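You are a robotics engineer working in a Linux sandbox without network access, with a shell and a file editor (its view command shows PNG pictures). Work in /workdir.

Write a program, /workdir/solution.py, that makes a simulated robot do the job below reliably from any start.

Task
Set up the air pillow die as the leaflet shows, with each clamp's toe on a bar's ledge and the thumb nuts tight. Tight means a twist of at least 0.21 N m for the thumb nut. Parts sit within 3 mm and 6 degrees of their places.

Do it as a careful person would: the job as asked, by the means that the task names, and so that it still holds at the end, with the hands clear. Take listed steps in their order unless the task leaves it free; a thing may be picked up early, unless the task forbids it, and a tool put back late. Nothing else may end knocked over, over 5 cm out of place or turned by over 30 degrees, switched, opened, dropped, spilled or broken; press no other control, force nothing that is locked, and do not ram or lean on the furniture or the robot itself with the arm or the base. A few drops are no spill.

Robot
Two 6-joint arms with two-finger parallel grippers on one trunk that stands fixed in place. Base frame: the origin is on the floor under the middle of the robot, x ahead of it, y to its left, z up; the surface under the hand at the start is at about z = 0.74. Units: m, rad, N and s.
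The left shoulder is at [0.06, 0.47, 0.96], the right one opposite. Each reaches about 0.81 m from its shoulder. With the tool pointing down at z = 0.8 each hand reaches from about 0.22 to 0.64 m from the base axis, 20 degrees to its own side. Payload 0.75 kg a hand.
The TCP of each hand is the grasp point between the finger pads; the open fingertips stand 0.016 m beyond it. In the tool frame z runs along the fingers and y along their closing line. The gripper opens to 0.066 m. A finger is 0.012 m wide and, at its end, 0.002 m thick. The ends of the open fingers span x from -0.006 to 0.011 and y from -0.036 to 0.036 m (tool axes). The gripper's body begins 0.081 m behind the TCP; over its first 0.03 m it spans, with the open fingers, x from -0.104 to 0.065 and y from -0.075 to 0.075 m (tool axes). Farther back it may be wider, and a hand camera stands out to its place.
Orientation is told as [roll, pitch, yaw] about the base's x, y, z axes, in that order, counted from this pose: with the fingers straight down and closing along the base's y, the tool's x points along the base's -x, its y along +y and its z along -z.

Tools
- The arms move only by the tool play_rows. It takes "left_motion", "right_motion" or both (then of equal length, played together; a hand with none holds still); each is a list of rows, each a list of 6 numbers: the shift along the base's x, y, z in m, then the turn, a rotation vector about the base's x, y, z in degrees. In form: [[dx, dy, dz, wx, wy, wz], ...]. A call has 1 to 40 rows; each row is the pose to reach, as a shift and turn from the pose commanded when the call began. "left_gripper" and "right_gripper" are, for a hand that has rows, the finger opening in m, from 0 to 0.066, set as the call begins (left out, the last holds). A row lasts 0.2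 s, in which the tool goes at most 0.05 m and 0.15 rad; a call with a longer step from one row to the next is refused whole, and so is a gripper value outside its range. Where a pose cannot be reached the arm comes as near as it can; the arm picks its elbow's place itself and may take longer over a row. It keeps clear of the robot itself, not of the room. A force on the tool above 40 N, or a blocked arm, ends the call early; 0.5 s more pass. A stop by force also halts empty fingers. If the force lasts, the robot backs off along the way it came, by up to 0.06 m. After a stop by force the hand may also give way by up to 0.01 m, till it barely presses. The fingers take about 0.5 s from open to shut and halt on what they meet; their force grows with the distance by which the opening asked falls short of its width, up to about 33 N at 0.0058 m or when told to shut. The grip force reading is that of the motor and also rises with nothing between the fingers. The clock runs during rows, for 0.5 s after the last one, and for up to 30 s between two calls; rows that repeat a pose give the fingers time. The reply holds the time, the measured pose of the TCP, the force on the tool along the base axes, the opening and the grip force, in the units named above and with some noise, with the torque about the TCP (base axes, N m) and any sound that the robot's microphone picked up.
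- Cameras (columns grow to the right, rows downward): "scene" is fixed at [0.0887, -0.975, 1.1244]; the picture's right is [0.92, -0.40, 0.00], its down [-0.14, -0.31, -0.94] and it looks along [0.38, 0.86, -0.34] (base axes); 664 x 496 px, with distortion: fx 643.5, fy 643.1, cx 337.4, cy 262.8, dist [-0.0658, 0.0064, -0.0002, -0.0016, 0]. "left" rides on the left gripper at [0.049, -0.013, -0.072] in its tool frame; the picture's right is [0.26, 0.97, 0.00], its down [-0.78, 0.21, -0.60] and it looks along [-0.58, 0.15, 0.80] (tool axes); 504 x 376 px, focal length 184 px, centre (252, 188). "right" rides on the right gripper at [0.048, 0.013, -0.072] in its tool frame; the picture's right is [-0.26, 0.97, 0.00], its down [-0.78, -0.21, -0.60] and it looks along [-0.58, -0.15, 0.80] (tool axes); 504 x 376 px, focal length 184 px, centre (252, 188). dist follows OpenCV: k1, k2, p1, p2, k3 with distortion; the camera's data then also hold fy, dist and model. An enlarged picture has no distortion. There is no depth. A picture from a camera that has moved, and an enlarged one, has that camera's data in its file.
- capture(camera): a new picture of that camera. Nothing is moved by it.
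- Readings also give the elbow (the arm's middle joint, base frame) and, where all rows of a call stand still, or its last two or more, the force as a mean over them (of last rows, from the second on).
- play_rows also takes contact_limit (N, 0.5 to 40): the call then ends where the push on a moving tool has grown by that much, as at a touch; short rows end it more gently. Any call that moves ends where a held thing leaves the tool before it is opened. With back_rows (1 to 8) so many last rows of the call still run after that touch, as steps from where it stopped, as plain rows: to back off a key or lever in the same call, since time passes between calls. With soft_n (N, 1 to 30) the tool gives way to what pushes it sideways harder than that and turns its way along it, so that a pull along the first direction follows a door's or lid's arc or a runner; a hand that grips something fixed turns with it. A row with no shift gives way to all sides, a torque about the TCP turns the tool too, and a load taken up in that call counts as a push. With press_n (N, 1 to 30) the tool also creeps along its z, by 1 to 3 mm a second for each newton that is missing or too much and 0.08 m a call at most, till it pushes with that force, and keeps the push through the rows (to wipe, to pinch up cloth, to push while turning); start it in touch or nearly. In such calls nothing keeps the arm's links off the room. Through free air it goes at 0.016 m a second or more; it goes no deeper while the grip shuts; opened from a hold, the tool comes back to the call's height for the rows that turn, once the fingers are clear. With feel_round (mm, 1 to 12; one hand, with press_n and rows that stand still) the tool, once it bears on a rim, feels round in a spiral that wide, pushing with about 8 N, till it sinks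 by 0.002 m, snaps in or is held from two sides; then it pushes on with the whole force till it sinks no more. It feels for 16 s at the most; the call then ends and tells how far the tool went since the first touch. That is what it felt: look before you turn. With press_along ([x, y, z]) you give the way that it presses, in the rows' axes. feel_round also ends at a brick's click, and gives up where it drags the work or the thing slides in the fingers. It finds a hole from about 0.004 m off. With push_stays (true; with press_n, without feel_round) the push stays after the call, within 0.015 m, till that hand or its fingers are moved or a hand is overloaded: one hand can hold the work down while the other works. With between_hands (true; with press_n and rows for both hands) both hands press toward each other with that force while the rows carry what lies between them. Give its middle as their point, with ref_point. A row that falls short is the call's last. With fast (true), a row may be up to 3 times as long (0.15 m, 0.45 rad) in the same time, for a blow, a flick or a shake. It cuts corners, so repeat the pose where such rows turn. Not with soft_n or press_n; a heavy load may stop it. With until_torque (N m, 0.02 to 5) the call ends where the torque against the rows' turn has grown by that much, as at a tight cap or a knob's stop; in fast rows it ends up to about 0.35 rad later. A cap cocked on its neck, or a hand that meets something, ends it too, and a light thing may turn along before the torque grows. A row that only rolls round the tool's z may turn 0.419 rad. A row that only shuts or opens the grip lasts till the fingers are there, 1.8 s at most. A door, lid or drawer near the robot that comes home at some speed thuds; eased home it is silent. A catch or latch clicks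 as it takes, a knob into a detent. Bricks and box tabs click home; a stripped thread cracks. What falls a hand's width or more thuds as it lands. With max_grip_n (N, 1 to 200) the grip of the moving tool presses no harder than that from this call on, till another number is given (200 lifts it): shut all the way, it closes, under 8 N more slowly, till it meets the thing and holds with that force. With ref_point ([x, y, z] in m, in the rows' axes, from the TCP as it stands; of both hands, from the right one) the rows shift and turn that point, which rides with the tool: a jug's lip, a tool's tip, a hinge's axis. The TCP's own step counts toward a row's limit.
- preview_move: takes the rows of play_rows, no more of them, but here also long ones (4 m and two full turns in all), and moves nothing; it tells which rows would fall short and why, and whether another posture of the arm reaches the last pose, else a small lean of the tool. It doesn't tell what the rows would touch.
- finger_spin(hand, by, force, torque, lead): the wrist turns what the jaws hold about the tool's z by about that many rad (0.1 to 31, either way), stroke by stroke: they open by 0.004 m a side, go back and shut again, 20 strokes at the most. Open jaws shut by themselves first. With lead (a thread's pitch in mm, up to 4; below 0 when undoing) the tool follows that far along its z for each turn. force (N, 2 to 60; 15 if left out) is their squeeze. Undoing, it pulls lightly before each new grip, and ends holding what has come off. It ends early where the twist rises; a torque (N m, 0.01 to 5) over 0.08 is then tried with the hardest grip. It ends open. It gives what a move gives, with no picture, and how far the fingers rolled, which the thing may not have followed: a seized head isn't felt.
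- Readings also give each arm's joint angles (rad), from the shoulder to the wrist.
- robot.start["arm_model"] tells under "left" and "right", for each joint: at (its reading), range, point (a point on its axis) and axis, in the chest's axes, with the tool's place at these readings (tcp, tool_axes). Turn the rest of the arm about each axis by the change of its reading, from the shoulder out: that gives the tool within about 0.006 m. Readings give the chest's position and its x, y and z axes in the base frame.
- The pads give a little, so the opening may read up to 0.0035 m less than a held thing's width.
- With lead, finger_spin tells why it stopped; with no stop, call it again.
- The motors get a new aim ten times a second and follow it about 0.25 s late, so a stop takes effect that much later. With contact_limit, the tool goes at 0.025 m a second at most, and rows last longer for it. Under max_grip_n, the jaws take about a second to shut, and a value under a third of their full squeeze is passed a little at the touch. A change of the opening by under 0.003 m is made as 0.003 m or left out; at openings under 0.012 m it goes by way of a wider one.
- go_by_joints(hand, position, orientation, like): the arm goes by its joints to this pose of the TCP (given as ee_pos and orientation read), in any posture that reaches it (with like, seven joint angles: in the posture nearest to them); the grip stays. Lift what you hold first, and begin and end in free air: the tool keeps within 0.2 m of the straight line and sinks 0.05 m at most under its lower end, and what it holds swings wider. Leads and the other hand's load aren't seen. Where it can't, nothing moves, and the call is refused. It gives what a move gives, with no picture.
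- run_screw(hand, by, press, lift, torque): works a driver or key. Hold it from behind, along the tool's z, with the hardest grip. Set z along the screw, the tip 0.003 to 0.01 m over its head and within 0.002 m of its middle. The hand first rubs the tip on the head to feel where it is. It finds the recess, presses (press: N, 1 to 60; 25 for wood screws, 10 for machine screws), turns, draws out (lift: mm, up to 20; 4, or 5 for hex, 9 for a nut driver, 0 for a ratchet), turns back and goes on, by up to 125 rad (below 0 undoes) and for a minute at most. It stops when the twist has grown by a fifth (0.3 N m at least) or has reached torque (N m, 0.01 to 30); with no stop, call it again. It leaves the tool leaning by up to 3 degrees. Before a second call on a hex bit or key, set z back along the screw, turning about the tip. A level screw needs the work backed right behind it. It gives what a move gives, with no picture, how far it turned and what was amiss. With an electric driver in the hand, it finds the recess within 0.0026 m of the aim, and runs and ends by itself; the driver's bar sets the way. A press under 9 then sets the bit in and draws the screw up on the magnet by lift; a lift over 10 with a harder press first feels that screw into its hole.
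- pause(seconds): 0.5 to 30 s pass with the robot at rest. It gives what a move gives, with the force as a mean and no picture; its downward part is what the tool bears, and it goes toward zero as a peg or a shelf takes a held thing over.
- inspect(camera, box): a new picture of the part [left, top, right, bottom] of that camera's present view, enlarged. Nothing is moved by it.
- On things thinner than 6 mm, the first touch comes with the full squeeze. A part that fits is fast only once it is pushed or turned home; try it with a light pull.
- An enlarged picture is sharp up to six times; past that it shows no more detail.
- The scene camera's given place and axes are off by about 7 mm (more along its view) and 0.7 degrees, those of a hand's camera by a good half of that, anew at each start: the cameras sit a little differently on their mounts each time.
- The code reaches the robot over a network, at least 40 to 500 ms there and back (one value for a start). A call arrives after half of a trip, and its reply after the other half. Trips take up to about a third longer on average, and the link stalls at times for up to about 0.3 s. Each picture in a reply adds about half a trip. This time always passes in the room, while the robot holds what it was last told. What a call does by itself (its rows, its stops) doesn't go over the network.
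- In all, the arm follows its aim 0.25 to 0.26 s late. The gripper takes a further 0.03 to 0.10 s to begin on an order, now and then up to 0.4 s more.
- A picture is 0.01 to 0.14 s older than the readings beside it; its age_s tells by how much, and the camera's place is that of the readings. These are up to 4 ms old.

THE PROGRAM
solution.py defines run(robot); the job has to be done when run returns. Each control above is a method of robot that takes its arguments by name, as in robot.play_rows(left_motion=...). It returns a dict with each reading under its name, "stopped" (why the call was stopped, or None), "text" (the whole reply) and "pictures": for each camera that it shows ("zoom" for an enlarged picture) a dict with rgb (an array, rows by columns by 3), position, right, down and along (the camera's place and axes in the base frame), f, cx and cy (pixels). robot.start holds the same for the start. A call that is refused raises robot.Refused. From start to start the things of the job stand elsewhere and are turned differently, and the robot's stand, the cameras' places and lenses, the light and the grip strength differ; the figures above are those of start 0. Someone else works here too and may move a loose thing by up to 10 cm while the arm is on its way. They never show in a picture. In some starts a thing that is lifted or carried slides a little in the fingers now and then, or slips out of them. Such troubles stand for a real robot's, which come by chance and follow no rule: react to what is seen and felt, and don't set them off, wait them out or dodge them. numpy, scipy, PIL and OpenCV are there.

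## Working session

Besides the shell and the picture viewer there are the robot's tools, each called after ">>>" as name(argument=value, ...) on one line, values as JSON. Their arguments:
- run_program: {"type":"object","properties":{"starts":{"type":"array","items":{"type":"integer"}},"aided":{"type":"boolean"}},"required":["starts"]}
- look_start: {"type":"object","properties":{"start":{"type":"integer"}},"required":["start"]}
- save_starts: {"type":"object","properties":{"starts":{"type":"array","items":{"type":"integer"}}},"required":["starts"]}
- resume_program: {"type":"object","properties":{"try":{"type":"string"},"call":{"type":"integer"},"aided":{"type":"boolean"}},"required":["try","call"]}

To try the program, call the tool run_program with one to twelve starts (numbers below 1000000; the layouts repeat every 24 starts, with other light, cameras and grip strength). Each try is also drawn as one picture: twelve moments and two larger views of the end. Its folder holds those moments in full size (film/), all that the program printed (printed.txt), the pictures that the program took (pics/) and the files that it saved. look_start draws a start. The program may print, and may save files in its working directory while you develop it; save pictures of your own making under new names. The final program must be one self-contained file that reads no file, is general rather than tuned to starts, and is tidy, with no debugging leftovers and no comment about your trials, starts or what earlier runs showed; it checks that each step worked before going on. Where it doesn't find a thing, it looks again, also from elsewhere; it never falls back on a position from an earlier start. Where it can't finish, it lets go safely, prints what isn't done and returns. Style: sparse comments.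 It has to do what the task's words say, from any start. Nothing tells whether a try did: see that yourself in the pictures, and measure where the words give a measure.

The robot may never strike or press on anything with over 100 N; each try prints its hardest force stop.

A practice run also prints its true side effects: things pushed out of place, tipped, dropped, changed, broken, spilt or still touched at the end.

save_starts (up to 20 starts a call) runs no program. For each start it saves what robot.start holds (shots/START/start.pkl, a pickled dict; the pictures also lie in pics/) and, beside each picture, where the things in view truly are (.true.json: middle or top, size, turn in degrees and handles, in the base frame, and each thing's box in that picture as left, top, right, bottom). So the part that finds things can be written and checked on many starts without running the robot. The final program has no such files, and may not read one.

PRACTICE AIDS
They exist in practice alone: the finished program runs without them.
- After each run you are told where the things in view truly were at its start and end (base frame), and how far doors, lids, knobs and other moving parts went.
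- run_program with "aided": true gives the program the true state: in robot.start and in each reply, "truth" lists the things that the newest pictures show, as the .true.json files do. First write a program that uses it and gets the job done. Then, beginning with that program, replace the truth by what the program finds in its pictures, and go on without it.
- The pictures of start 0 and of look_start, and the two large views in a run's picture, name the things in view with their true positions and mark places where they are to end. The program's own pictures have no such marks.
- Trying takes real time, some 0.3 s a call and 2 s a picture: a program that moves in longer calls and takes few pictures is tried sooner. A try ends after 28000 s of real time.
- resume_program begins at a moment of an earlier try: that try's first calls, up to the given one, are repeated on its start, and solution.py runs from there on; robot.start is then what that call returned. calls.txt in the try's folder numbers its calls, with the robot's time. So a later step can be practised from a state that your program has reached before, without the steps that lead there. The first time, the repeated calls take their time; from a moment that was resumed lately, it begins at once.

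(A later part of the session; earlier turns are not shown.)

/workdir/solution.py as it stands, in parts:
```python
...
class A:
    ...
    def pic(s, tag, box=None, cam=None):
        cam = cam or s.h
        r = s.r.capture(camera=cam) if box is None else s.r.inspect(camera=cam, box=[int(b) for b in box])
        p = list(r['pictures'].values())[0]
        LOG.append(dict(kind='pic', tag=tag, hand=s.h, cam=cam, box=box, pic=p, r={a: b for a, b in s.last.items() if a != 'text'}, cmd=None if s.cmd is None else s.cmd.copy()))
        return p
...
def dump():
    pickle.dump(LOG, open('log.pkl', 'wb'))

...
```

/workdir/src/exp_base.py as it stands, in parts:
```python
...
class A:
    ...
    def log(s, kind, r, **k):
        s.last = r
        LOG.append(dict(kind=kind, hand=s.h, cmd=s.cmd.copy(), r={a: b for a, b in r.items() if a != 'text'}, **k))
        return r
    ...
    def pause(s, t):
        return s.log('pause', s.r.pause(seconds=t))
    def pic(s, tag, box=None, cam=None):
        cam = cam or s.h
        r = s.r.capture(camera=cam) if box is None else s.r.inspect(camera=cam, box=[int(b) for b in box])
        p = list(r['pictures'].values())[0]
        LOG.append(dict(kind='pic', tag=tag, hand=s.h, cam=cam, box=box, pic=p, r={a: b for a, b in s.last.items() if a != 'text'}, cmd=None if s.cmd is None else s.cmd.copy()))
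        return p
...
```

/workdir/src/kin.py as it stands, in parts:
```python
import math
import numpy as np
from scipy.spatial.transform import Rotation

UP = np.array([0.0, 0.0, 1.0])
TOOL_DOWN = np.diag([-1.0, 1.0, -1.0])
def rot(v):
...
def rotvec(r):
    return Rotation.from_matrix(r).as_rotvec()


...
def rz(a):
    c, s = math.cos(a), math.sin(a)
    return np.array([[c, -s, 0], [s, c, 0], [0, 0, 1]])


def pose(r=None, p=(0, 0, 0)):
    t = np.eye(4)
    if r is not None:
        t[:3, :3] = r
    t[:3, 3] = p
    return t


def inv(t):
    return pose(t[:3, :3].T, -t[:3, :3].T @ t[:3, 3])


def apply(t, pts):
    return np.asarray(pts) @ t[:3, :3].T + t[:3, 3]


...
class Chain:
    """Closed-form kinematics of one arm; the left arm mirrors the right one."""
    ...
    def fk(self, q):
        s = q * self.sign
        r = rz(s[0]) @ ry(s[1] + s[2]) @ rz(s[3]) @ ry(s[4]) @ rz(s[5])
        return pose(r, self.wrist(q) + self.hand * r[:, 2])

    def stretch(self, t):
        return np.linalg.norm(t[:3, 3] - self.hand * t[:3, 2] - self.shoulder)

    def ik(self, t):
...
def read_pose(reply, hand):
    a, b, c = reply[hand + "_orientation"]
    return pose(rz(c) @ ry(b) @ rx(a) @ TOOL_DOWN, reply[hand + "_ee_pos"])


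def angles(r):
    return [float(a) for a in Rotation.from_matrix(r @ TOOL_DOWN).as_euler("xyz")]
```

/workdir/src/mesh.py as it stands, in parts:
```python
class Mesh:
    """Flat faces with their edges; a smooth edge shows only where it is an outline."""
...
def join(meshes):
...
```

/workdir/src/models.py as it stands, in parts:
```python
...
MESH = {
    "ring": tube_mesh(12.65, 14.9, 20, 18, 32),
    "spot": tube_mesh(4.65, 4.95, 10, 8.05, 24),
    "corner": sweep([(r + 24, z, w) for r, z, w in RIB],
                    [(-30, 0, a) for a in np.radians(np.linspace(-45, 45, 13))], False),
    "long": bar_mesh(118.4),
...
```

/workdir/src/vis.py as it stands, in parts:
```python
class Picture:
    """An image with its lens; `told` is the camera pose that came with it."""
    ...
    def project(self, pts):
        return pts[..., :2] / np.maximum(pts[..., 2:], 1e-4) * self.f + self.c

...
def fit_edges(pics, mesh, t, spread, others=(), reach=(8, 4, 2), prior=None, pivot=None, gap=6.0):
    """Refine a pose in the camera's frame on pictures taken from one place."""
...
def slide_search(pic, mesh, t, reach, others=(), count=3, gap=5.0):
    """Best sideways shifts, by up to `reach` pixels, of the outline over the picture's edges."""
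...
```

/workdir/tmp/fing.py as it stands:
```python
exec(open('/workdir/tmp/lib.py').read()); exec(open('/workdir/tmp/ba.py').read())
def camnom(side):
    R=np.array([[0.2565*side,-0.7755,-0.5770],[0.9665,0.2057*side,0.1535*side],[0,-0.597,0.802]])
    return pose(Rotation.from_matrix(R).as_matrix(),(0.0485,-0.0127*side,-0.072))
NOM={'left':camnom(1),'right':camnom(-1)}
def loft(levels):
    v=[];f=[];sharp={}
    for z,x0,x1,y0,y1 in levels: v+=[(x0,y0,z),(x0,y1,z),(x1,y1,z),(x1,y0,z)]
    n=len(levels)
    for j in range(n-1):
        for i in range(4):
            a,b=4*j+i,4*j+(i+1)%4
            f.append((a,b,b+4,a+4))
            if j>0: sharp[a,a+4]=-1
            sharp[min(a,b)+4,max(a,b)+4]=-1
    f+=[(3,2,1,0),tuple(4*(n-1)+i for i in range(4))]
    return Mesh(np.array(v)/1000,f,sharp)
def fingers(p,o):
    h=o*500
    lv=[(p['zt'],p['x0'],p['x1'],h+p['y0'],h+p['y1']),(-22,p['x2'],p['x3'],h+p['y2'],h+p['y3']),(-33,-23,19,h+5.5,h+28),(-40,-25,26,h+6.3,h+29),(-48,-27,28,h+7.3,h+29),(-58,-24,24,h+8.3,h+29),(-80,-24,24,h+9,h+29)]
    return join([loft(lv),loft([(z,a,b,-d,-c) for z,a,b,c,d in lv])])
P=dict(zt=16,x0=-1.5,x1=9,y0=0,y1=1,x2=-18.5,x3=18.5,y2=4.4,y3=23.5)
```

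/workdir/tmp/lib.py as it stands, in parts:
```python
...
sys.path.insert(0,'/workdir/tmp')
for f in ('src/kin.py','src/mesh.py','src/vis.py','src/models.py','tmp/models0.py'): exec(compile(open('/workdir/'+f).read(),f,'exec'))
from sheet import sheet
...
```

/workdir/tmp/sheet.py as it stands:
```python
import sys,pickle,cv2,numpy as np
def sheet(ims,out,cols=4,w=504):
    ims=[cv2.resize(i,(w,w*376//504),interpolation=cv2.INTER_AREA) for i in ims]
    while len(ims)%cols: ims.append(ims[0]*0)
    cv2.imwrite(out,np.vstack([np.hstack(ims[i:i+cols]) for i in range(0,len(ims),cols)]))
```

View /workdir/tmp/a.png

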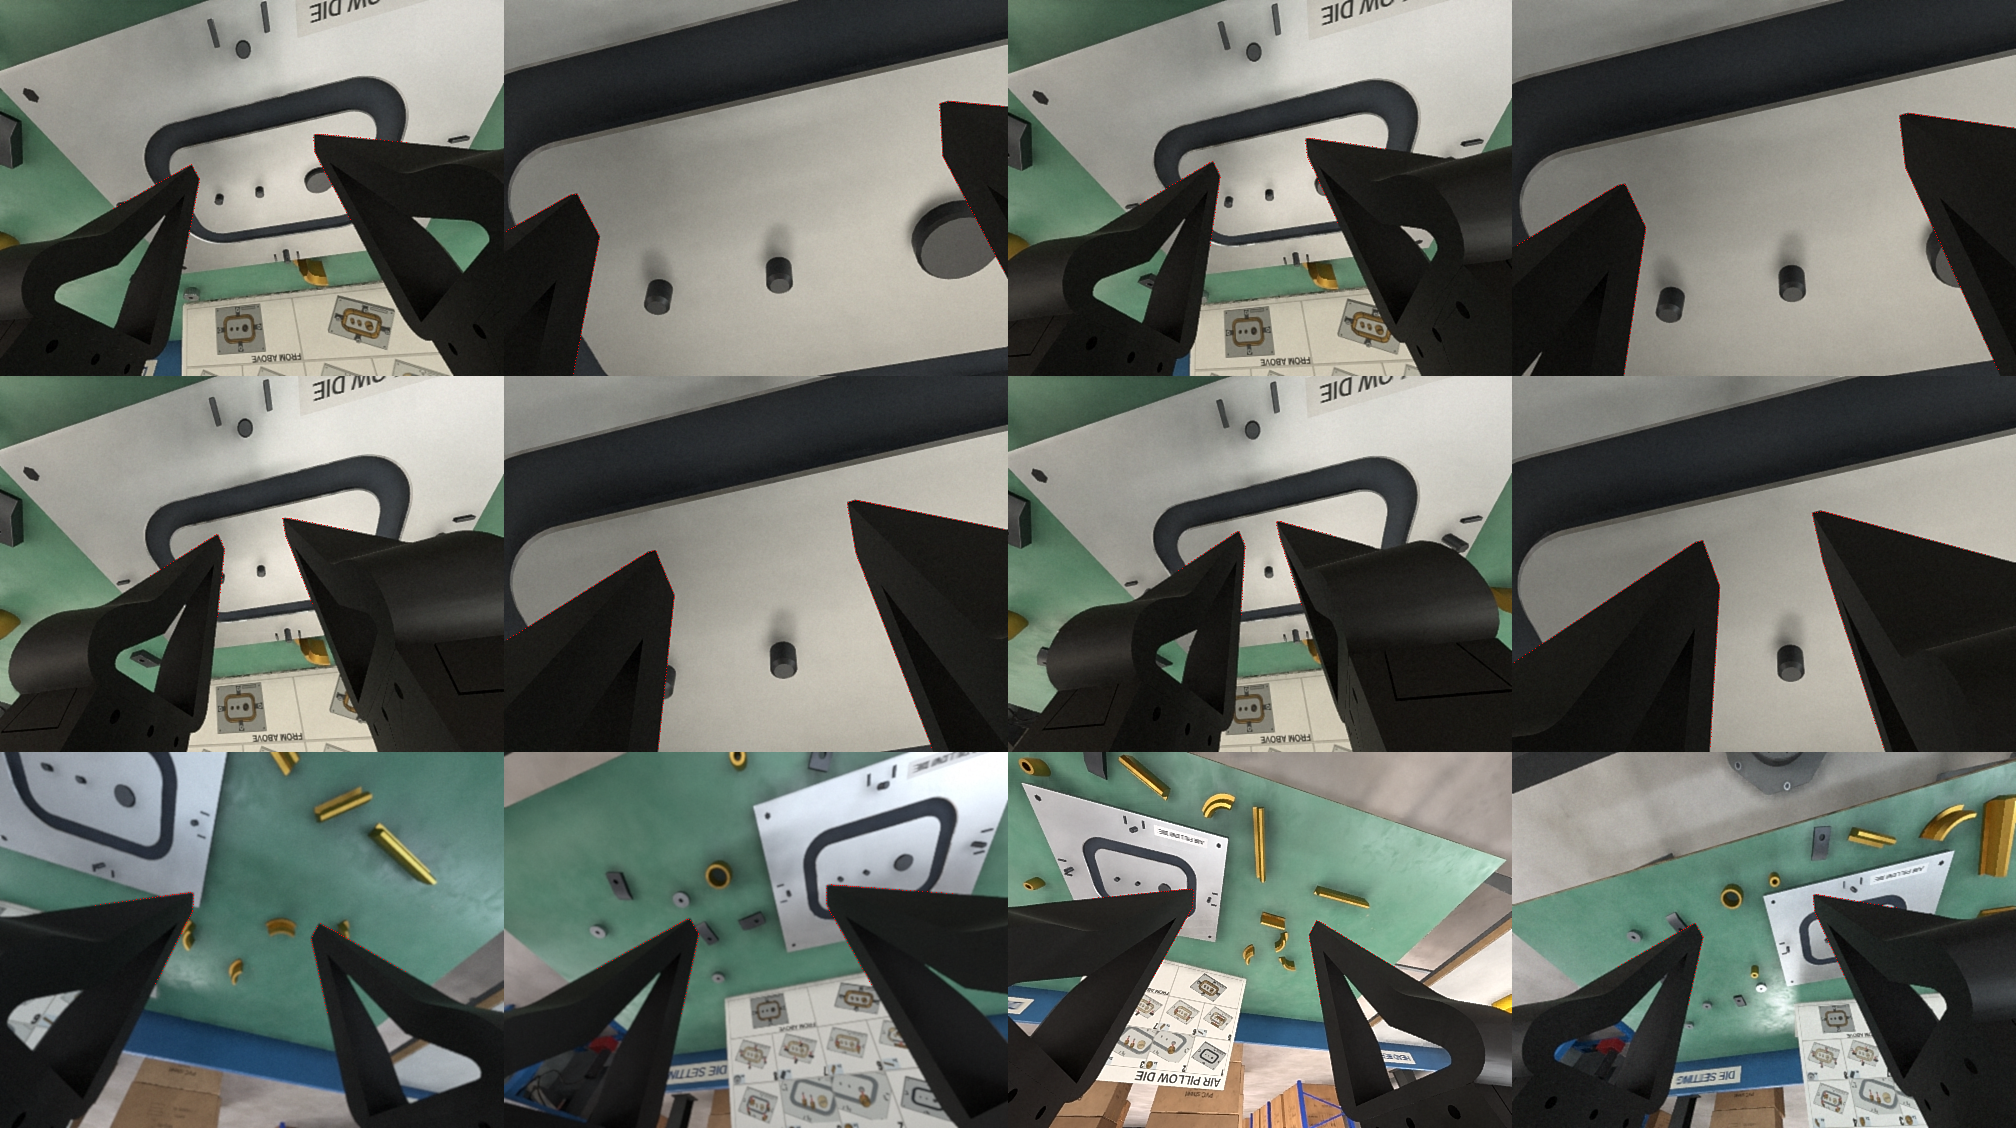

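```bash
cd /workdir; cat >> src/models.py <<'E'

# Cross-sections of a finger in the tool frame, from the tip back: z, x from, x to, y from, y to.
FINGER = np.array([(15.7, -1.6, 8.25, 0, 1.7), (-22, -15, 15.85, 3.65, 18.4), (-33, -19, 19, 4.7, 22),
                   (-39, -21.5, 25, 5.3, 23), (-46, -24, 27.5, 6, 24), (-53, -25, 26, 6.7, 25),
                   (-58, -25, 22, 7, 26), (-80, -22, 22, 7, 27)]) / 1000


def finger_corners(opening, side):
    return np.array([[(x, side * (y + opening / 2), z) for x, y in ((a, c), (a, d), (b, d), (b, c))]
                     for z, a, b, c, d in FINGER])


def fingers_mesh(opening):
    faces = [(i, (i + 1) % 4, (i + 1) % 4 + 4, i + 4) for i in range(4)] + [(3, 2, 1, 0), (4, 5, 6, 7)]
    cut = {(4, 5): -1, (5, 6): -1, (6, 7): -1, (4, 7): -1}
    return join([Mesh(finger_corners(opening, s)[:2].reshape(-1, 3), [f[::s] for f in faces], cut) for s in (1, -1)])
E
cat > tmp/t.py <<'E'
exec(open('/workdir/tmp/fing.py').read())
p,G=pickle.load(open('tmp/fing.pkl','rb'))
def hide(pic,t,o):
    for s in (1,-1):
        c=apply(t,finger_corners(o,s)); c[...,2]=np.maximum(c[...,2],.004)
        uv=np.round(pic.project(c)).astype(np.int32)
        for a,b in zip(uv,uv[1:]): cv2.fillConvexPoly(pic.hidden,cv2.convexHull(np.vstack([a,b])),1)
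L=pickle.load(open('runs/007_start0/log.pkl','rb'))
F=[l for l in L if l['kind']=='pic' and l['tag']=='finger' and l['box'] is None]
ims=[]
for l in F:
    h=l['hand']; pic=Picture(l['pic']); hide(pic,G[h=='right'][1],l['r'][h+'_opening'])
    im=(255*(pic.rgb[:,:,::-1]/255)**.6).astype('u1').copy()
    cv2.drawContours(im,cv2.findContours(pic.hidden,0,1)[0],-1,(0,0,255),1); ims.append(im)
sheet(ims,'tmp/a.png',4)
E
python tmp/t.py; python -c "
import pickle
P=pickle.load(open('tmp/plates.pkl','rb')); print(type(P), P[0] if not isinstance(P,dict) else list(P.items())[0])"
```

```text
<class 'dict'> (0, (np.float64(0.47028931014519787), np.float64(-0.07508465136357412), -0.012295963170934478))
```

View /workdir/tmp/a.png

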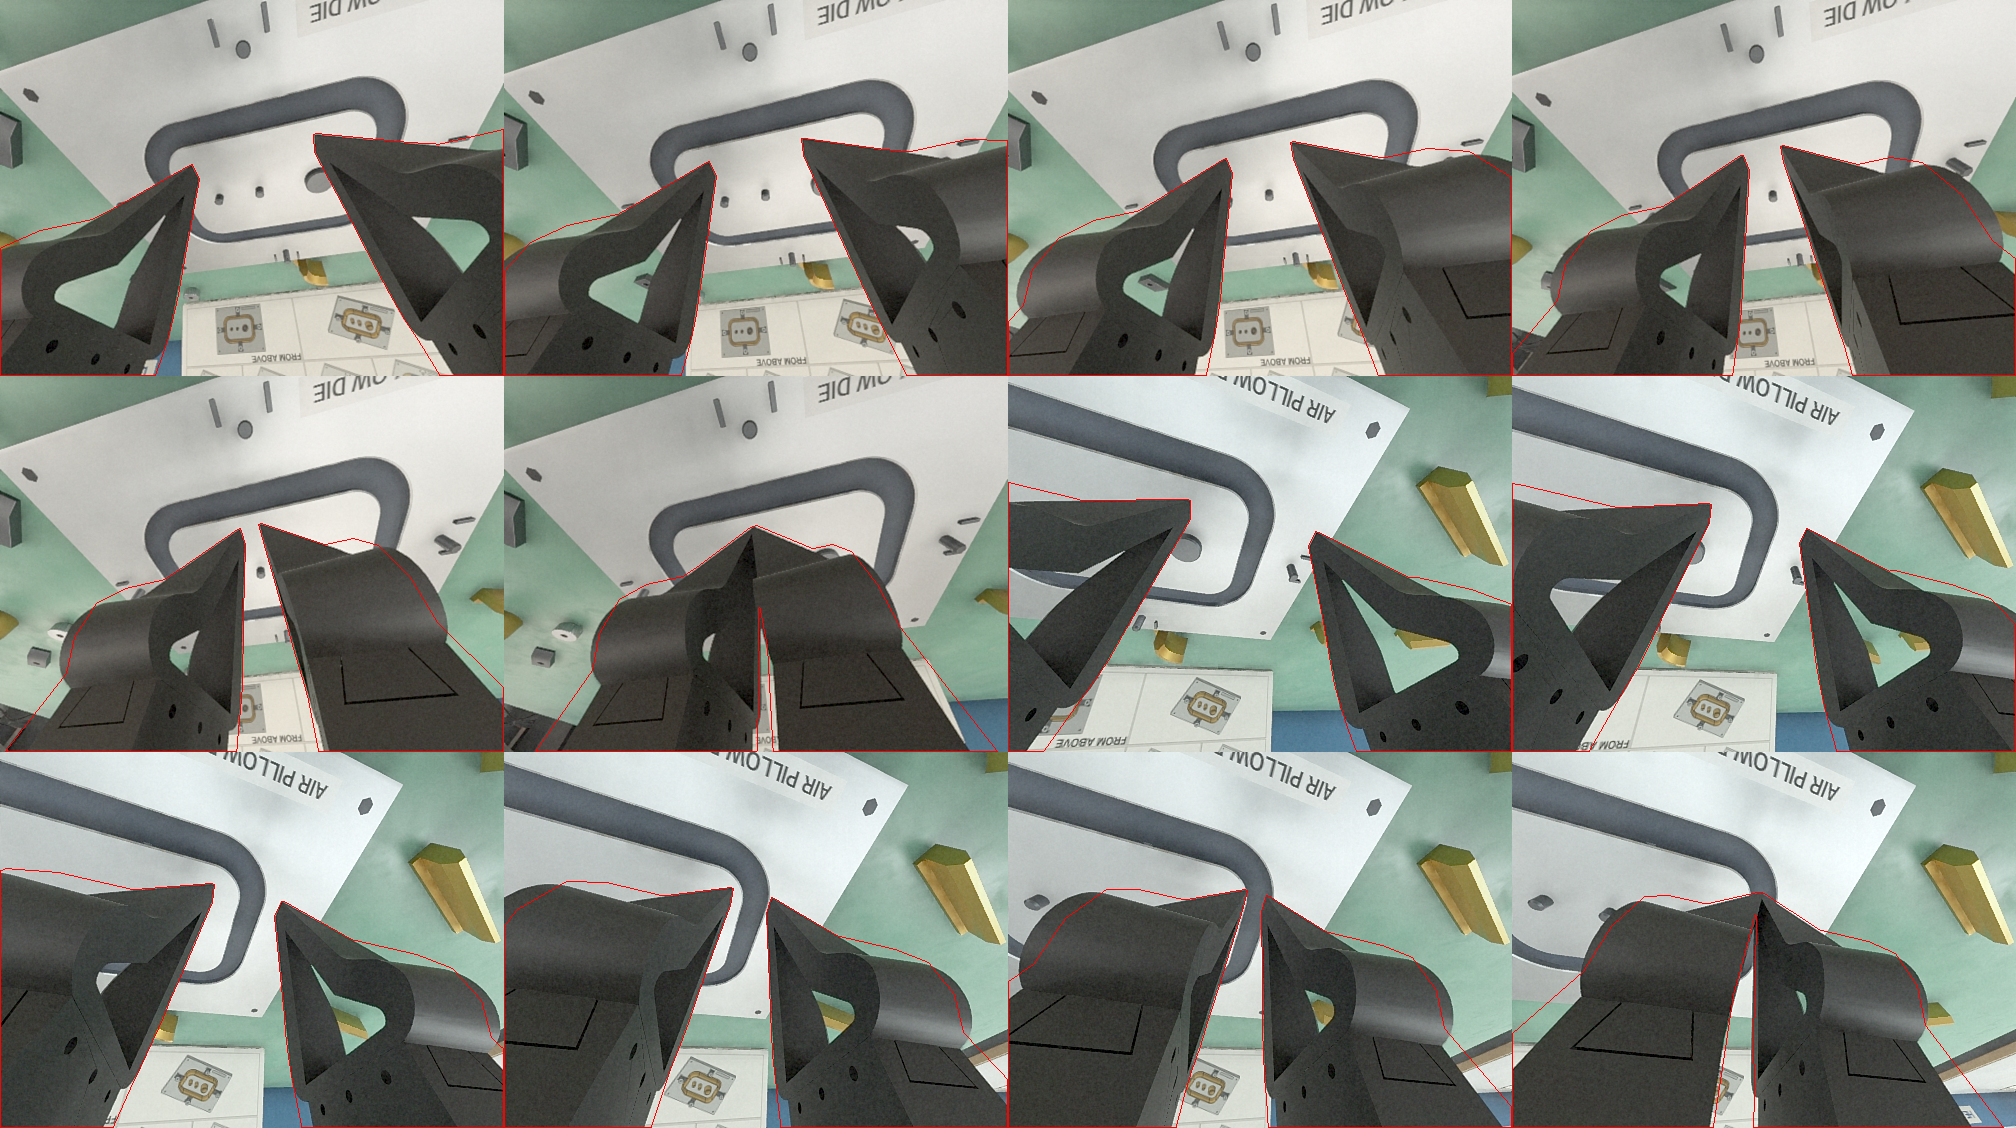

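```bash
cd /workdir; rm tmp/parts_init.pkl; python - <<'E'
s=open('src/models.py').read()
s=s.replace("""(-33, -19, 19, 4.7, 22),
                   (-39, -21.5, 25, 5.3, 23), (-46, -24, 27.5, 6, 24), (-53, -25, 26, 6.7, 25),
                   (-58, -25, 22, 7, 26), (-80, -22, 22, 7, 27)]) / 1000""","""(-33, -19, 19, 4.7, 22.5),
                   (-39, -21.5, 25.5, 5.3, 24), (-46, -24.5, 28.5, 6, 25), (-53, -26, 27, 6.7, 25.5),
                   (-58, -26, 22.5, 7, 26), (-80, -22, 22, 7, 27)]) / 1000""")
open('src/models.py','w').write(s)
s=open('src/kin.py').read()
s=s.replace("import math\nimport numpy as np\n","import math\n\nimport cv2\nimport numpy as np\n")
open('src/kin.py','w').write(s)
E
cat > src/dev.py <<'E'


import pickle as _pk, time as _time, traceback as _tb
LOG = []


class Logged:
    def __init__(self, robot):
        self._r, self.Refused = robot, robot.Refused
        self.start = robot.start
        LOG.append(('start', {}, self._slim(robot.start, True)))

    def _slim(self, r, keep=False):
        r = dict(r)
        if r.get('pictures') and not keep:
            r['pictures'] = {k: {**p, 'rgb': cv2.imencode('.png', p['rgb'], [16, 1])[1]} for k, p in r['pictures'].items()}
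        return r

    def __getattr__(self, name):
        def call(**k):
            try:
                r = getattr(self._r, name)(**k)
            except self.Refused as e:
                LOG.append((name, k, str(e)))
                raise
            LOG.append((name, k, self._slim(r)))
            return r
        return call


NOTES = []


def dbg(*a):
    print('[%d]' % (len(LOG) - 1), *[np.round(x, 2) if isinstance(x, (np.ndarray, float)) else x for x in a], flush=True)


def keep(tag, **k):
    NOTES.append(dict(tag=tag, call=len(LOG) - 1, **k))


_run = run


def run(robot):
    np.set_printoptions(precision=2, suppress=True, linewidth=200)
    t0 = _time.time()
    try:
        _run(Logged(robot))
    except Exception:
        print(_tb.format_exc())
    finally:
        print('calls', len(LOG), 'real', round(_time.time() - t0), 'cpu', round(_time.process_time()))
        if not hasattr(robot, 'replay'):
            _pk.dump(LOG, open('log.pkl', 'wb'))
            _pk.dump(NOTES, open('notes.pkl', 'wb'))
E
cat > build.py <<'E'
import sys,re
final='--final' in sys.argv
names=[a for a in sys.argv[1:] if not a.startswith('--')]
BASE=open('/workdir/src/ORDER').read().split()
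text=''.join(open(f'/workdir/src/{n}.py').read() for n in BASE+names+([] if final else ['dev']))
if final: text=''.join(l for l in text.splitlines(True) if '#DBG' not in l)
open('/workdir/solution.py','w').write(text)
compile(text,'solution.py','exec'); print(len(text.splitlines()),'lines')
E
echo "kin mesh models vis arm" > src/ORDER
cat > src/arm.py <<'E'


def nominal_eye(side):
    axes = [[0.2565 * side, -0.7755, -0.577], [0.9665, 0.2057 * side, 0.1535 * side], [0, -0.597, 0.802]]
    return pose(Rotation.from_matrix(axes).as_matrix(), (0.0485, -0.0127 * side, -0.072))


def between(a, b, f):
    return pose(rot(f * rotvec(b[:3, :3] @ a[:3, :3].T)) @ a[:3, :3], a[:3, 3] + f * (b[:3, 3] - a[:3, 3]))


def span(a, b):
    return np.linalg.norm(b[:3, 3] - a[:3, 3]), np.linalg.norm(rotvec(b[:3, :3] @ a[:3, :3].T))


class Arm:
    def __init__(self, robot, hand):
        self.robot, self.hand = robot, hand
        self.chain = Chain(robot.start["arm_model"][hand], np.array(robot.start["chest position"]))
        self.eye = nominal_eye(1 if hand == "left" else -1)
        self.play = np.array([[-4.5, 5, -7, -8, -8, -8], [4.5, 35, 20, 8, 8, 8]]) / 1000
        self.note(robot.start)
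        self.aim = self.q.copy()

    def note(self, reply):
        self.reply = reply
        self.read = read_pose(reply, self.hand)
        self.q = self.chain.ik(self.read)
        self.opening = reply[self.hand + "_opening"]

    def sync(self, q):
        t = self.chain.fk(q)
        self.note(self.robot.go_by_joints(hand=self.hand, position=t[:3, 3].tolist(), orientation=angles(t[:3, :3]),
                                          like=np.insert(q, 2, 0).tolist()))
        self.aim = q.copy()

    def send(self, aims, grip=None, **options):
        start = self.chain.fk(self.aim)
        rows = []
        for t in map(self.chain.fk, aims):
            rows.append(np.r_[t[:3, 3] - start[:3, 3], np.degrees(rotvec(t[:3, :3] @ start[:3, :3].T))].tolist())
        if grip is not None:
            options[self.hand + "_gripper"] = grip
        self.note(self.robot.play_rows(**{self.hand + "_motion": rows}, **options))
        self.aim = aims[-1].copy()
        if self.reply["stopped"]: dbg("STOP", self.reply["stopped"])  #DBG

    def follow(self, path, hold=1, learn=True, **options):
        q, aim, aims = self.q.copy(), self.aim.copy(), []
        way, turn = np.zeros(6), self.q.copy()
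        for goal in path:
            moves = np.abs(goal - q) > 0.0004
            sign = np.where(moves, np.sign(goal - q), way)
            turn = np.where(sign != way, q, turn)
            way = sign
            aim = np.where(moves, goal - np.where(way > 0, *self.play), aim)
            q = np.where(moves, goal, q)
            aims.append(aim)
        before = self.q, self.aim  #DBG
        self.send(aims + aims[-1:] * hold, **options)
        keep("follow", hand=self.hand, before=before, goal=path[-1], q=self.q, aim=self.aim, way=way, turn=turn, n=len(path), hold=hold, raw=self.reply[self.hand + "_joint angles"])  #DBG
        if learn:
            for j in np.flatnonzero((self.q - turn) * way > 0.0015):
                self.play[int(way[j] > 0) ^ 1, j] = self.q[j] - self.aim[j]

    def swing(self, goal, speed=1.0, **options):
        a, b = self.chain.fk(self.q), self.chain.fk(goal)
        n = int(max(span(a, b)[0] / 0.022, np.abs(goal - self.q).max() / 0.07) / speed) + 2
        start = self.q
        path = [start + (goal - start) * (i + 1) / n for i in range(n)]
        for i in range(0, n, 36):
            self.follow(path[i:i + 36], **options)

    def picture(self, box=None):
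        if box is None:
            shot = self.robot.capture(camera=self.hand)["pictures"][self.hand]
        else:
            shot = self.robot.inspect(camera=self.hand, box=[int(b) for b in box])["pictures"]["zoom"]
        return Picture(shot)
E
cat > src/e3.py <<'E'


def tool(p, yaw, tilt=0, az=0):
    return pose(rot(np.array([math.sin(az), -math.cos(az), 0]) * tilt) @ rz(yaw) @ TOOL_DOWN, p)


def find_plate(robot):
    pic = Picture(robot.start['pictures']['scene'])
    best = None
    for x in (.42, .5, .58):
        for y in (-.1, 0, .1):
            for s, t in slide_search(pic, MESH['plate'], inv(pic.told) @ pose(None, (x, y, .756)), 50, count=1):
                f = fit_edges([pic], MESH['plate'], t, [.05] * 3 + [.03] * 3)
                if best is None or f.score > best.score: best = f
    p = (pic.told @ best.t)[:3, 3]; e = pic.told[:3, 3]
    return e + (p - e) * (.756 - e[2]) / (p - e)[2]


def run(robot):
    rng = np.random.default_rng(1)
    arms = [Arm(robot, h) for h in ('left', 'right')]
    C = find_plate(robot); dbg('plate', C * 1000); keep('plate', C=C)
    park = {a: a.chain.ik(tool([.33, .42 if a.hand == 'left' else -.42, 1.0], 0)) for a in arms}
    for a in arms: a.sync(park[a])
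    for a in arms:
        s = 1 if a.hand == 'left' else -1
        a.swing(a.chain.ik(tool([.4, .3 * s, .9], 0)))
        for g in (.066, .04, .016):
            a.send([a.aim] * 3, grip=g); a.picture(); keep('finger', hand=a.hand, o=a.opening); a.picture([168, 100, 336, 226]); keep('finger', hand=a.hand, o=a.opening)
        a.send([a.aim] * 3, grip=.05)
        n = 0
        while n < 36:
            p = C + [rng.uniform(-.17, .1), rng.uniform(-.12, .25) * s, rng.uniform(.07, .2)]
            az = math.atan2(p[1] - a.chain.shoulder[1], p[0] - .06)
            tilt = rng.choice([0, 0, rng.uniform(0, .75)])
            T = tool(p, az + rng.uniform(-3, 3), tilt, az + rng.uniform(-1, 1))
            q = a.chain.ik(T)
            if a.chain.stretch(T) > .598 or abs(q[5]) > 2.95: continue
            c = apply(inv(T @ a.eye), C)
            if c[2] < .05 or abs(c[0] / c[2]) > .7 or not -.7 < c[1] / c[2] < .1: continue
            if apply(T, [[-.104, 0, -.095], [0, .075, -.08], [0, -.075, -.08], [.065, 0, -.075]])[:, 0].max() > C[0] + .18: continue
            a.swing(q); a.picture(); keep('view', hand=a.hand, read=a.read, q=a.q, o=a.opening, aim=a.aim)
            n += 1
            if n % 4 == 0:
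                for k in range(5):
                    goal = pose(rot(rng.normal(0, .005, 3)) @ a.read[:3, :3], a.read[:3, 3] + rng.normal(0, (.001, .003, .001, .006, .001)[k], 3))
                    if a.chain.stretch(goal) > .602: continue
                    out = []
                    for it in range(3):
                        g = a.chain.ik(goal)
                        a.follow([(a.q + g) / 2, g], hold=n // 4 % 3)
                        out.append(span(a.read, goal)[0] * 1000)
                    dbg(a.hand, n, 'stretch %.3f' % a.chain.stretch(goal), np.array(out))
                a.picture(); keep('view', hand=a.hand, read=a.read, q=a.q, o=a.opening, aim=a.aim)
        a.swing(park[a])
E
python build.py e3
```

```text
649 lines
```

>>> run_program(starts=[1,9])

```text
start 1: the program ran to its end; ended at 146 s after 70 calls; force stops 0; side effects: none; picture: runs/008_start1/film.png
truly, at the start (base frame, m): corner electrode middle [0.672, 0.356, 0.756], turned -139.0 degrees; corner electrode middle [0.534, 0.408, 0.756], turned 151.0 degrees; corner electrode middle [0.515, 0.523, 0.756], turned 56.0 degrees; corner electrode middle [0.612, 0.243, 0.756], turned -129.0 degrees; long bar electrode middle [0.365, 0.527, 0.756], turned 76.0 degrees; toe clamp middle [0.467, -0.201, 0.745], turned -77.0 degrees; short bar electrode middle [0.314, 0.308, 0.756], turned -118.0 degrees; toe clamp middle [0.464, -0.108, 0.745], turned 10.0 degrees; long bar electrode middle [0.247, 0.141, 0.756], turned 50.0 degrees; toe clamp middle [0.34, -0.306, 0.745], turned 74.0 degrees; short bar electrode middle [0.342, 0.407, 0.756], turned 130.0 degrees; toe clamp middle [0.259, 0.041, 0.745], turned -114.0 degrees; valve ring electrode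 middle [0.365, -0.132, 0.753], turned 55.0 degrees; spot electrode middle [0.246, -0.06, 0.753], turned 157.0 degrees; spot electrode middle [0.506, -0.281, 0.753], turned 47.0 degrees; thumb nut middle [0.628, -0.354, 0.747], turned -10.0 degrees
truly, at the end (base frame, m): corner electrode middle [0.672, 0.356, 0.756], turned -139.0 degrees; corner electrode middle [0.534, 0.408, 0.756], turned 151.0 degrees; corner electrode middle [0.515, 0.523, 0.756], turned 56.0 degrees; corner electrode middle [0.612, 0.243, 0.756], turned -129.0 degrees; long bar electrode middle [0.365, 0.527, 0.756], turned 76.0 degrees; toe clamp middle [0.467, -0.201, 0.745], turned -77.0 degrees; short bar electrode middle [0.314, 0.308, 0.756], turned -118.0 degrees; toe clamp middle [0.464, -0.108, 0.745], turned 10.0 degrees; long bar electrode middle [0.247, 0.141, 0.756], turned 50.0 degrees; toe clamp middle [0.34, -0.306, 0.745], turned 74.0 degrees; short bar electrode middle [0.342, 0.407, 0.756], turned 130.0 degrees; toe clamp middle [0.259, 0.041, 0.745], turned -114.0 degrees; valve ring electrode middle [0.365, -0.132, 0.753], turned 55.0 degrees; spot electrode middle [0.246, -0.06, 0.753], turned 157.0 degrees; spot electrode middle [0.506, -0.281, 0.753], turned 47.0 degrees; thumb nut middle [0.628, -0.354, 0.747], turned -10.0 degrees
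[0] plate [428.76 100.82 756.  ]
[27] left 4 stretch 0.526 [3.12 1.27 0.77]
[30] left 4 stretch 0.525 [1.83 1.76 1.88]
[33] left 4 stretch 0.524 [0.93 1.98 1.44]
[36] left 4 stretch 0.517 [1.09 1.17 0.45]
[39] left 4 stretch 0.517 [0.69 0.89 0.91]
[52] left 8 stretch 0.464 [1.49 1.72 0.77]
[55] left 8 stretch 0.469 [1.07 2.08 0.93]
[58] left 8 stretch 0.467 [1.34 2.47 2.45]
[61] left 8 stretch 0.472 [0.94 1.08 0.9 ]
[64] left 8 stretch 0.474 [1.16 0.91 0.78]
Traceback (most recent call last):
  File "solution.py", line 642, in run
    _run(Logged(robot))
    ~~~~^^^^^^^^^^^^^^^
  File "solution.py", line 580, in run
    a.swing(q); a.picture(); keep('view', hand=a.hand, read=a.read, q=a.q, o=a.opening, aim=a.aim)
    ~~~~~~~^^^
  File "solution.py", line 531, in swing
    self.follow(path[i:i + 36], **options)
    ~~~~~~~~~~~^^^^^^^^^^^^^^^^^^^^^^^^^^^
  File "solution.py", line 519, in follow
    self.send(aims + aims[-1:] * hold, **options)
    ~~~~~~~~~^^^^^^^^^^^^^^^^^^^^^^^^^^^^^^^^^^^^
  File "solution.py", line 503, in send
    self.note(self.robot.play_rows(**{self.hand + "_motion": rows}, **options))
              ~~~~~~~~~~~~~~~~~~~~^^^^^^^^^^^^^^^^^^^^^^^^^^^^^^^^^^^^^^^^^^^^
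  File "solution.py", line 615, in call
    r = getattr(self._r, name)(**k)
Refused: row 1 steps farther than a row can; nothing moved

calls 71 real 82 cpu 1

start 9: the program ran to its end; ended at 744 s after 465 calls; force stops 0; side effects: none; picture: runs/008_start9/film.png
truly, at the start (base frame, m): corner electrode middle [0.596, 0.466, 0.756], turned -177.0 degrees; corner electrode middle [0.734, 0.515, 0.756], turned 47.0 degrees; corner electrode middle [0.789, 0.367, 0.756], turned -14.0 degrees; corner electrode middle [0.625, 0.356, 0.756], turned 38.0 degrees; long bar electrode middle [0.716, 0.215, 0.756], turned -30.0 degrees; toe clamp middle [0.56, -0.408, 0.745], turned -32.0 degrees; short bar electrode middle [0.403, 0.427, 0.756], turned 170.0 degrees; toe clamp middle [0.475, -0.179, 0.745], turned -176.0 degrees; long bar electrode middle [0.5, 0.318, 0.756], turned 81.0 degrees; toe clamp middle [0.558, -0.132, 0.745], turned -17.0 degrees; short bar electrode middle [0.428, 0.34, 0.756], turned 172.0 degrees; toe clamp middle [0.486, -0.269, 0.745], turned -111.0 degrees; valve ring electrode middle [0.746, -0.314, 0.753], turned 143.0 degrees; spot electrode middle [0.383, -0.392, 0.753], turned 132.0 degrees; spot electrode middle [0.422, -0.136, 0.753], turned 168.0 degrees; thumb nut middle [0.385, -0.275, 0.747], turned 27.0 degrees
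truly, at the end (base frame, m): corner electrode middle [0.596, 0.466, 0.756], turned -177.0 degrees; corner electrode middle [0.734, 0.515, 0.756], turned 47.0 degrees; corner electrode middle [0.789, 0.367, 0.756], turned -14.0 degrees; corner electrode middle [0.625, 0.356, 0.756], turned 38.0 degrees; long bar electrode middle [0.716, 0.215, 0.756], turned -30.0 degrees; toe clamp middle [0.56, -0.408, 0.745], turned -32.0 degrees; short bar electrode middle [0.403, 0.427, 0.756], turned 170.0 degrees; toe clamp middle [0.475, -0.179, 0.745], turned -176.0 degrees; long bar electrode middle [0.5, 0.318, 0.756], turned 81.0 degrees; toe clamp middle [0.558, -0.132, 0.745], turned -17.0 degrees; short bar electrode middle [0.428, 0.34, 0.756], turned 172.0 degrees; toe clamp middle [0.486, -0.269, 0.745], turned -111.0 degrees; valve ring electrode middle [0.746, -0.314, 0.753], turned 143.0 degrees; spot electrode middle [0.383, -0.392, 0.753], turned 132.0 degrees; spot electrode middle [0.422, -0.136, 0.753], turned 168.0 degrees; thumb nut middle [0.385, -0.275, 0.747], turned 27.0 degrees
.88 0.86]
[197] left 32 stretch 0.433 [1.62 2.83 1.72]
[200] left 32 stretch 0.429 [2.39 3.5  3.08]
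[203] left 32 stretch 0.435 [2.07 1.05 1.15]
[206] left 32 stretch 0.435 [1.07 2.06 2.42]
[218] left 36 stretch 0.406 [1.6  3.73 3.03]
[221] left 36 stretch 0.408 [2.75 0.72 0.43]
[224] left 36 stretch 0.406 [2.08 2.11 2.24]
[227] left 36 stretch 0.416 [2.85 1.53 2.1 ]
[230] left 36 stretch 0.413 [0.99 2.64 1.06]
[254] right 4 stretch 0.587 [0.53 0.97 0.72]
[257] right 4 stretch 0.585 [1.27 1.27 1.35]
[260] right 4 stretch 0.585 [1.93 1.84 1.89]
[263] right 4 stretch 0.590 [1.86 1.19 1.19]
[266] right 4 stretch 0.592 [1.   1.67 2.7 ]
[279] right 8 stretch 0.502 [2.08 3.11 1.39]
[282] right 8 stretch 0.504 [1.88 1.48 3.96]
[285] right 8 stretch 0.501 [3.48 3.12 1.94]
[288] right 8 stretch 0.499 [2.74 0.7  2.24]
[291] right 8 stretch 0.498 [0.38 0.26 1.2 ]
[303] right 12 stretch 0.576 [3.09 1.84 2.68]
[306] right 12 stretch 0.573 [3.08 4.27 3.07]
[309] right 12 stretch 0.573 [5.08 4.38 3.13]
[312] right 12 stretch 0.579 [3.01 0.74 0.79]
[315] right 12 stretch 0.581 [3.35 0.78 1.14]
[327] right 16 stretch 0.471 [0.62 1.26 1.45]
[330] right 16 stretch 0.475 [1.85 1.85 1.27]
[333] right 16 stretch 0.473 [2.49 0.62 2.66]
[336] right 16 stretch 0.469 [1.29 0.94 0.43]
[339] right 16 stretch 0.470 [1.61 2.26 1.21]
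[354] right 20 stretch 0.580 [1.02 2.59 0.86]
[357] right 20 stretch 0.578 [0.96 1.34 1.33]
[360] right 20 stretch 0.577 [0.54 1.44 3.72]
[363] right 20 stretch 0.576 [2.03 1.45 0.39]
[366] right 20 stretch 0.575 [1.43 1.16 0.93]
[378] right 24 stretch 0.556 [1.67 1.54 1.04]
[381] right 24 stretch 0.555 [1.86 1.53 1.15]
[384] right 24 stretch 0.554 [0.96 0.87 0.88]
[387] right 24 stretch 0.552 [1.54 0.44 0.61]
[390] right 24 stretch 0.552 [1.68 1.88 1.48]
[402] right 28 stretch 0.481 [4.61 3.21 2.08]
[405] right 28 stretch 0.481 [1.04 1.57 1.29]
[408] right 28 stretch 0.480 [1.77 2.99 0.91]
[411] right 28 stretch 0.480 [1.29 1.34 1.79]
[414] right 28 stretch 0.478 [4.53 1.67 1.5 ]
[426] right 32 stretch 0.586 [2.63 8.99 2.76]
[429] right 32 stretch 0.583 [3.47 0.84 2.66]
[432] right 32 stretch 0.584 [4.84 5.8  4.26]
[435] right 32 stretch 0.587 [2.71 1.86 1.06]
[438] right 32 stretch 0.586 [3.62 1.25 0.71]
[451] right 36 stretch 0.552 [0.54 1.28 0.8 ]
[454] right 36 stretch 0.552 [2.75 0.96 0.27]
[457] right 36 stretch 0.553 [1.35 1.08 1.43]
[460] right 36 stretch 0.556 [2.61 1.   2.93]
[463] right 36 stretch 0.553 [2.41 5.44 0.67]
calls 466 real 443 cpu 4
```

```bash
cd /workdir; cat > tmp/t.py <<'E'
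exec(open('/workdir/tmp/lib.py').read())
N=pickle.load(open('runs/008_start9/notes.pkl','rb'))
np.set_printoptions(precision=1,suppress=True,linewidth=220,formatter={'float':lambda x:'%5.1f'%x})
for n in N:
    if n['tag']=='follow' and (250<=n['call']<=292 or 423<=n['call']<=438):
        q0,a0=n['before']
        big=n['n']>2
        print(n['call'],n['hold'],'want',np.clip((n['goal']-q0)*1e3,-99,99),'daim',np.clip((n['aim']-a0)*1e3,-99,99),'got',np.clip((n['q']-q0)*1e3,-99,99),'e',(n['q']-n['aim'])*1e3)
E
python tmp/t.py
```

```text
Traceback (most recent call last):
  File "/workdir/tmp/t.py", line 2, in <module>
    N=pickle.load(open('runs/008_start9/notes.pkl','rb'))
                  ~~~~^^^^^^^^^^^^^^^^^^^^^^^^^^^^^^^^^^
FileNotFoundError: [Errno 2] No such file or directory: 'runs/008_start9/notes.pkl'
```

```bash
cd /workdir; ls -la runs/008_start9 runs/008_start1; head -30 runs/008_start9/calls.txt | cut -c1-200
```

```text
runs/008_start1:
total 1212
drwxr-xr-x  4 agent agent    4096 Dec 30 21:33 .
drwxr-xr-x 10 agent agent    4096 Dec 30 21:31 ..
-rw-r--r--  1 agent agent    1359 Jan  1  1970 calls.txt
drwxr-xr-x  2 agent agent    4096 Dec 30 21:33 film
-rw-r--r--  1 agent agent 1185678 Jan  1  1970 film.png
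drwxr-xr-x  2 agent agent    4096 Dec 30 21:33 pics
-rw-r--r--  1 agent agent    1558 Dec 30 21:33 printed.txt
-rw-r--r--  1 agent agent   27714 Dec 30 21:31 solution.py

runs/008_start9:
total 1292
drwxr-xr-x  4 agent agent    4096 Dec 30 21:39 .
drwxr-xr-x 10 agent agent    4096 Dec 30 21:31 ..
-rw-r--r--  1 agent agent    9850 Jan  1  1970 calls.txt
drwxr-xr-x  2 agent agent    4096 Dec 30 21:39 film
-rw-r--r--  1 agent agent 1252677 Jan  1  1970 film.png
drwxr-xr-x  2 agent agent   12288 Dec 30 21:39 pics
-rw-r--r--  1 agent agent    4072 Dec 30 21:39 printed.txt
-rw-r--r--  1 agent agent   27714 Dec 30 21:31 solution.py
1 1.7 s go_by_joints
2 3.7 s go_by_joints
3 6.2 s play_rows
4 7.4 s play_rows
5 7.5 s capture
6 7.6 s inspect
7 9.0 s play_rows
8 9.1 s capture
9 9.2 s inspect
10 10.6 s play_rows
11 10.6 s capture
12 10.7 s inspect
13 12.1 s play_rows
14 16.3 s play_rows
15 16.4 s capture
16 21.3 s play_rows
17 21.4 s capture
18 23.9 s play_rows
19 24.0 s capture
20 29.4 s play_rows
21 29.5 s capture
22 30.7 s play_rows
23 31.8 s play_rows
24 33.0 s play_rows
25 34.2 s play_rows
26 35.3 s play_rows
27 36.5 s play_rows
28 37.6 s play_rows
29 38.8 s play_rows
30 40.0 s play_rows
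```

```bash
cd /workdir; sed -i "s/if not hasattr(robot, 'replay'):/if type(robot).__name__ != 'Replay':/" src/dev.py
python - <<'E'
s=open('/workdir/src/e3.py').read()
head=s[:s.index('def run(robot)')]
open('/workdir/src/e0.py','w').write(head)
open('/workdir/src/e3.py','w').write('\n\n'+s[s.index('def run(robot)'):].replace("if n % 4 == 0:","if False:").replace("while n < 36","while n < 30"))
s=open('/workdir/src/arm.py').read()
s=s.replace("n = int(max(span(a, b)[0] / 0.022, np.abs(goal - self.q).max() / 0.07) / speed) + 2","n = int(max(span(a, b)[0] / 0.022, np.abs(goal - self.q).sum() / 0.09) / speed) + 2")
open('/workdir/src/arm.py','w').write(s)
E
cat > src/e4.py <<'E'


def run(robot):
    a = Arm(robot, 'right')
    a.sync(a.chain.ik(tool([.45, -.2, .86], 0.5)))
    def rec(tag): keep(tag, q=a.q, aim=a.aim, raw=a.reply['right_joint angles'], t=a.reply['time_s'], f=a.reply['right_force'])
    base = a.aim.copy()
    w = np.array([.5, 1, 1, .6, .6, .6])
    a.send([base - .04 * w] * 2); rec('s')
    for x in list(np.arange(-40, 10, 1.25)) + list(np.arange(10, -40, -1.25)):
        a.send([base + x * w / 1000]); rec('s')
    for d in (40, -40):
        for n in (1, 2, 6):
            a.send([base - d * w / 1000] * 2)
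            a.send([base + d * w / 1000 * ((i + 1) / n * 2 - 1) for i in range(n)]); rec('c%d' % n)
            for t in (.5, .5, 1, 3):
                a.note(robot.pause(seconds=t)); rec('p')
E
python build.py e0 e4
```

```text
629 lines
```

>>> run_program(starts=[9])

```text
start 9: the program ran to its end; ended at 65 s after 84 calls; force stops 0; side effects: none; picture: runs/009_start9/film.png
truly, at the start (base frame, m): corner electrode middle [0.596, 0.466, 0.756], turned -177.0 degrees; corner electrode middle [0.734, 0.515, 0.756], turned 47.0 degrees; corner electrode middle [0.789, 0.367, 0.756], turned -14.0 degrees; corner electrode middle [0.625, 0.356, 0.756], turned 38.0 degrees; long bar electrode middle [0.716, 0.215, 0.756], turned -30.0 degrees; toe clamp middle [0.56, -0.408, 0.745], turned -32.0 degrees; short bar electrode middle [0.403, 0.427, 0.756], turned 170.0 degrees; toe clamp middle [0.475, -0.179, 0.745], turned -176.0 degrees; long bar electrode middle [0.5, 0.318, 0.756], turned 81.0 degrees; toe clamp middle [0.558, -0.132, 0.745], turned -17.0 degrees; short bar electrode middle [0.428, 0.34, 0.756], turned 172.0 degrees; toe clamp middle [0.486, -0.269, 0.745], turned -111.0 degrees; valve ring electrode middle [0.746, -0.314, 0.753], turned 143.0 degrees; spot electrode middle [0.383, -0.392, 0.753], turned 132.0 degrees; spot electrode middle [0.422, -0.136, 0.753], turned 168.0 degrees; thumb nut middle [0.385, -0.275, 0.747], turned 27.0 degrees
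truly, at the end (base frame, m): corner electrode middle [0.596, 0.466, 0.756], turned -177.0 degrees; corner electrode middle [0.734, 0.515, 0.756], turned 47.0 degrees; corner electrode middle [0.789, 0.367, 0.756], turned -14.0 degrees; corner electrode middle [0.625, 0.356, 0.756], turned 38.0 degrees; long bar electrode middle [0.716, 0.215, 0.756], turned -30.0 degrees; toe clamp middle [0.56, -0.408, 0.745], turned -32.0 degrees; short bar electrode middle [0.403, 0.427, 0.756], turned 170.0 degrees; toe clamp middle [0.475, -0.179, 0.745], turned -176.0 degrees; long bar electrode middle [0.5, 0.318, 0.756], turned 81.0 degrees; toe clamp middle [0.558, -0.132, 0.745], turned -17.0 degrees; short bar electrode middle [0.428, 0.34, 0.756], turned 172.0 degrees; toe clamp middle [0.486, -0.269, 0.745], turned -111.0 degrees; valve ring electrode middle [0.746, -0.314, 0.753], turned 143.0 degrees; spot electrode middle [0.383, -0.392, 0.753], turned 132.0 degrees; spot electrode middle [0.422, -0.136, 0.753], turned 168.0 degrees; thumb nut middle [0.385, -0.275, 0.747], turned 27.0 degrees
Traceback (most recent call last):
  File "solution.py", line 622, in run
    _run(Logged(robot))
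    ~~~~^^^^^^^^^^^^^^^
  File "solution.py", line 571, in run
    a.send([base + d * w / 1000 * ((i + 1) / n * 2 - 1) for i in range(n)]); rec('c%d' % n)
    ~~~~~~^^^^^^^^^^^^^^^^^^^^^^^^^^^^^^^^^^^^^^^^^^^^^^^^^^^^^^^^^^^^^^^^^
  File "solution.py", line 503, in send
    self.note(self.robot.play_rows(**{self.hand + "_motion": rows}, **options))
              ~~~~~~~~~~~~~~~~~~~~^^^^^^^^^^^^^^^^^^^^^^^^^^^^^^^^^^^^^^^^^^^^
  File "solution.py", line 595, in call
    r = getattr(self._r, name)(**k)
Refused: row 1 steps farther than a row can; nothing moved

calls 85 real 42 cpu 1
```

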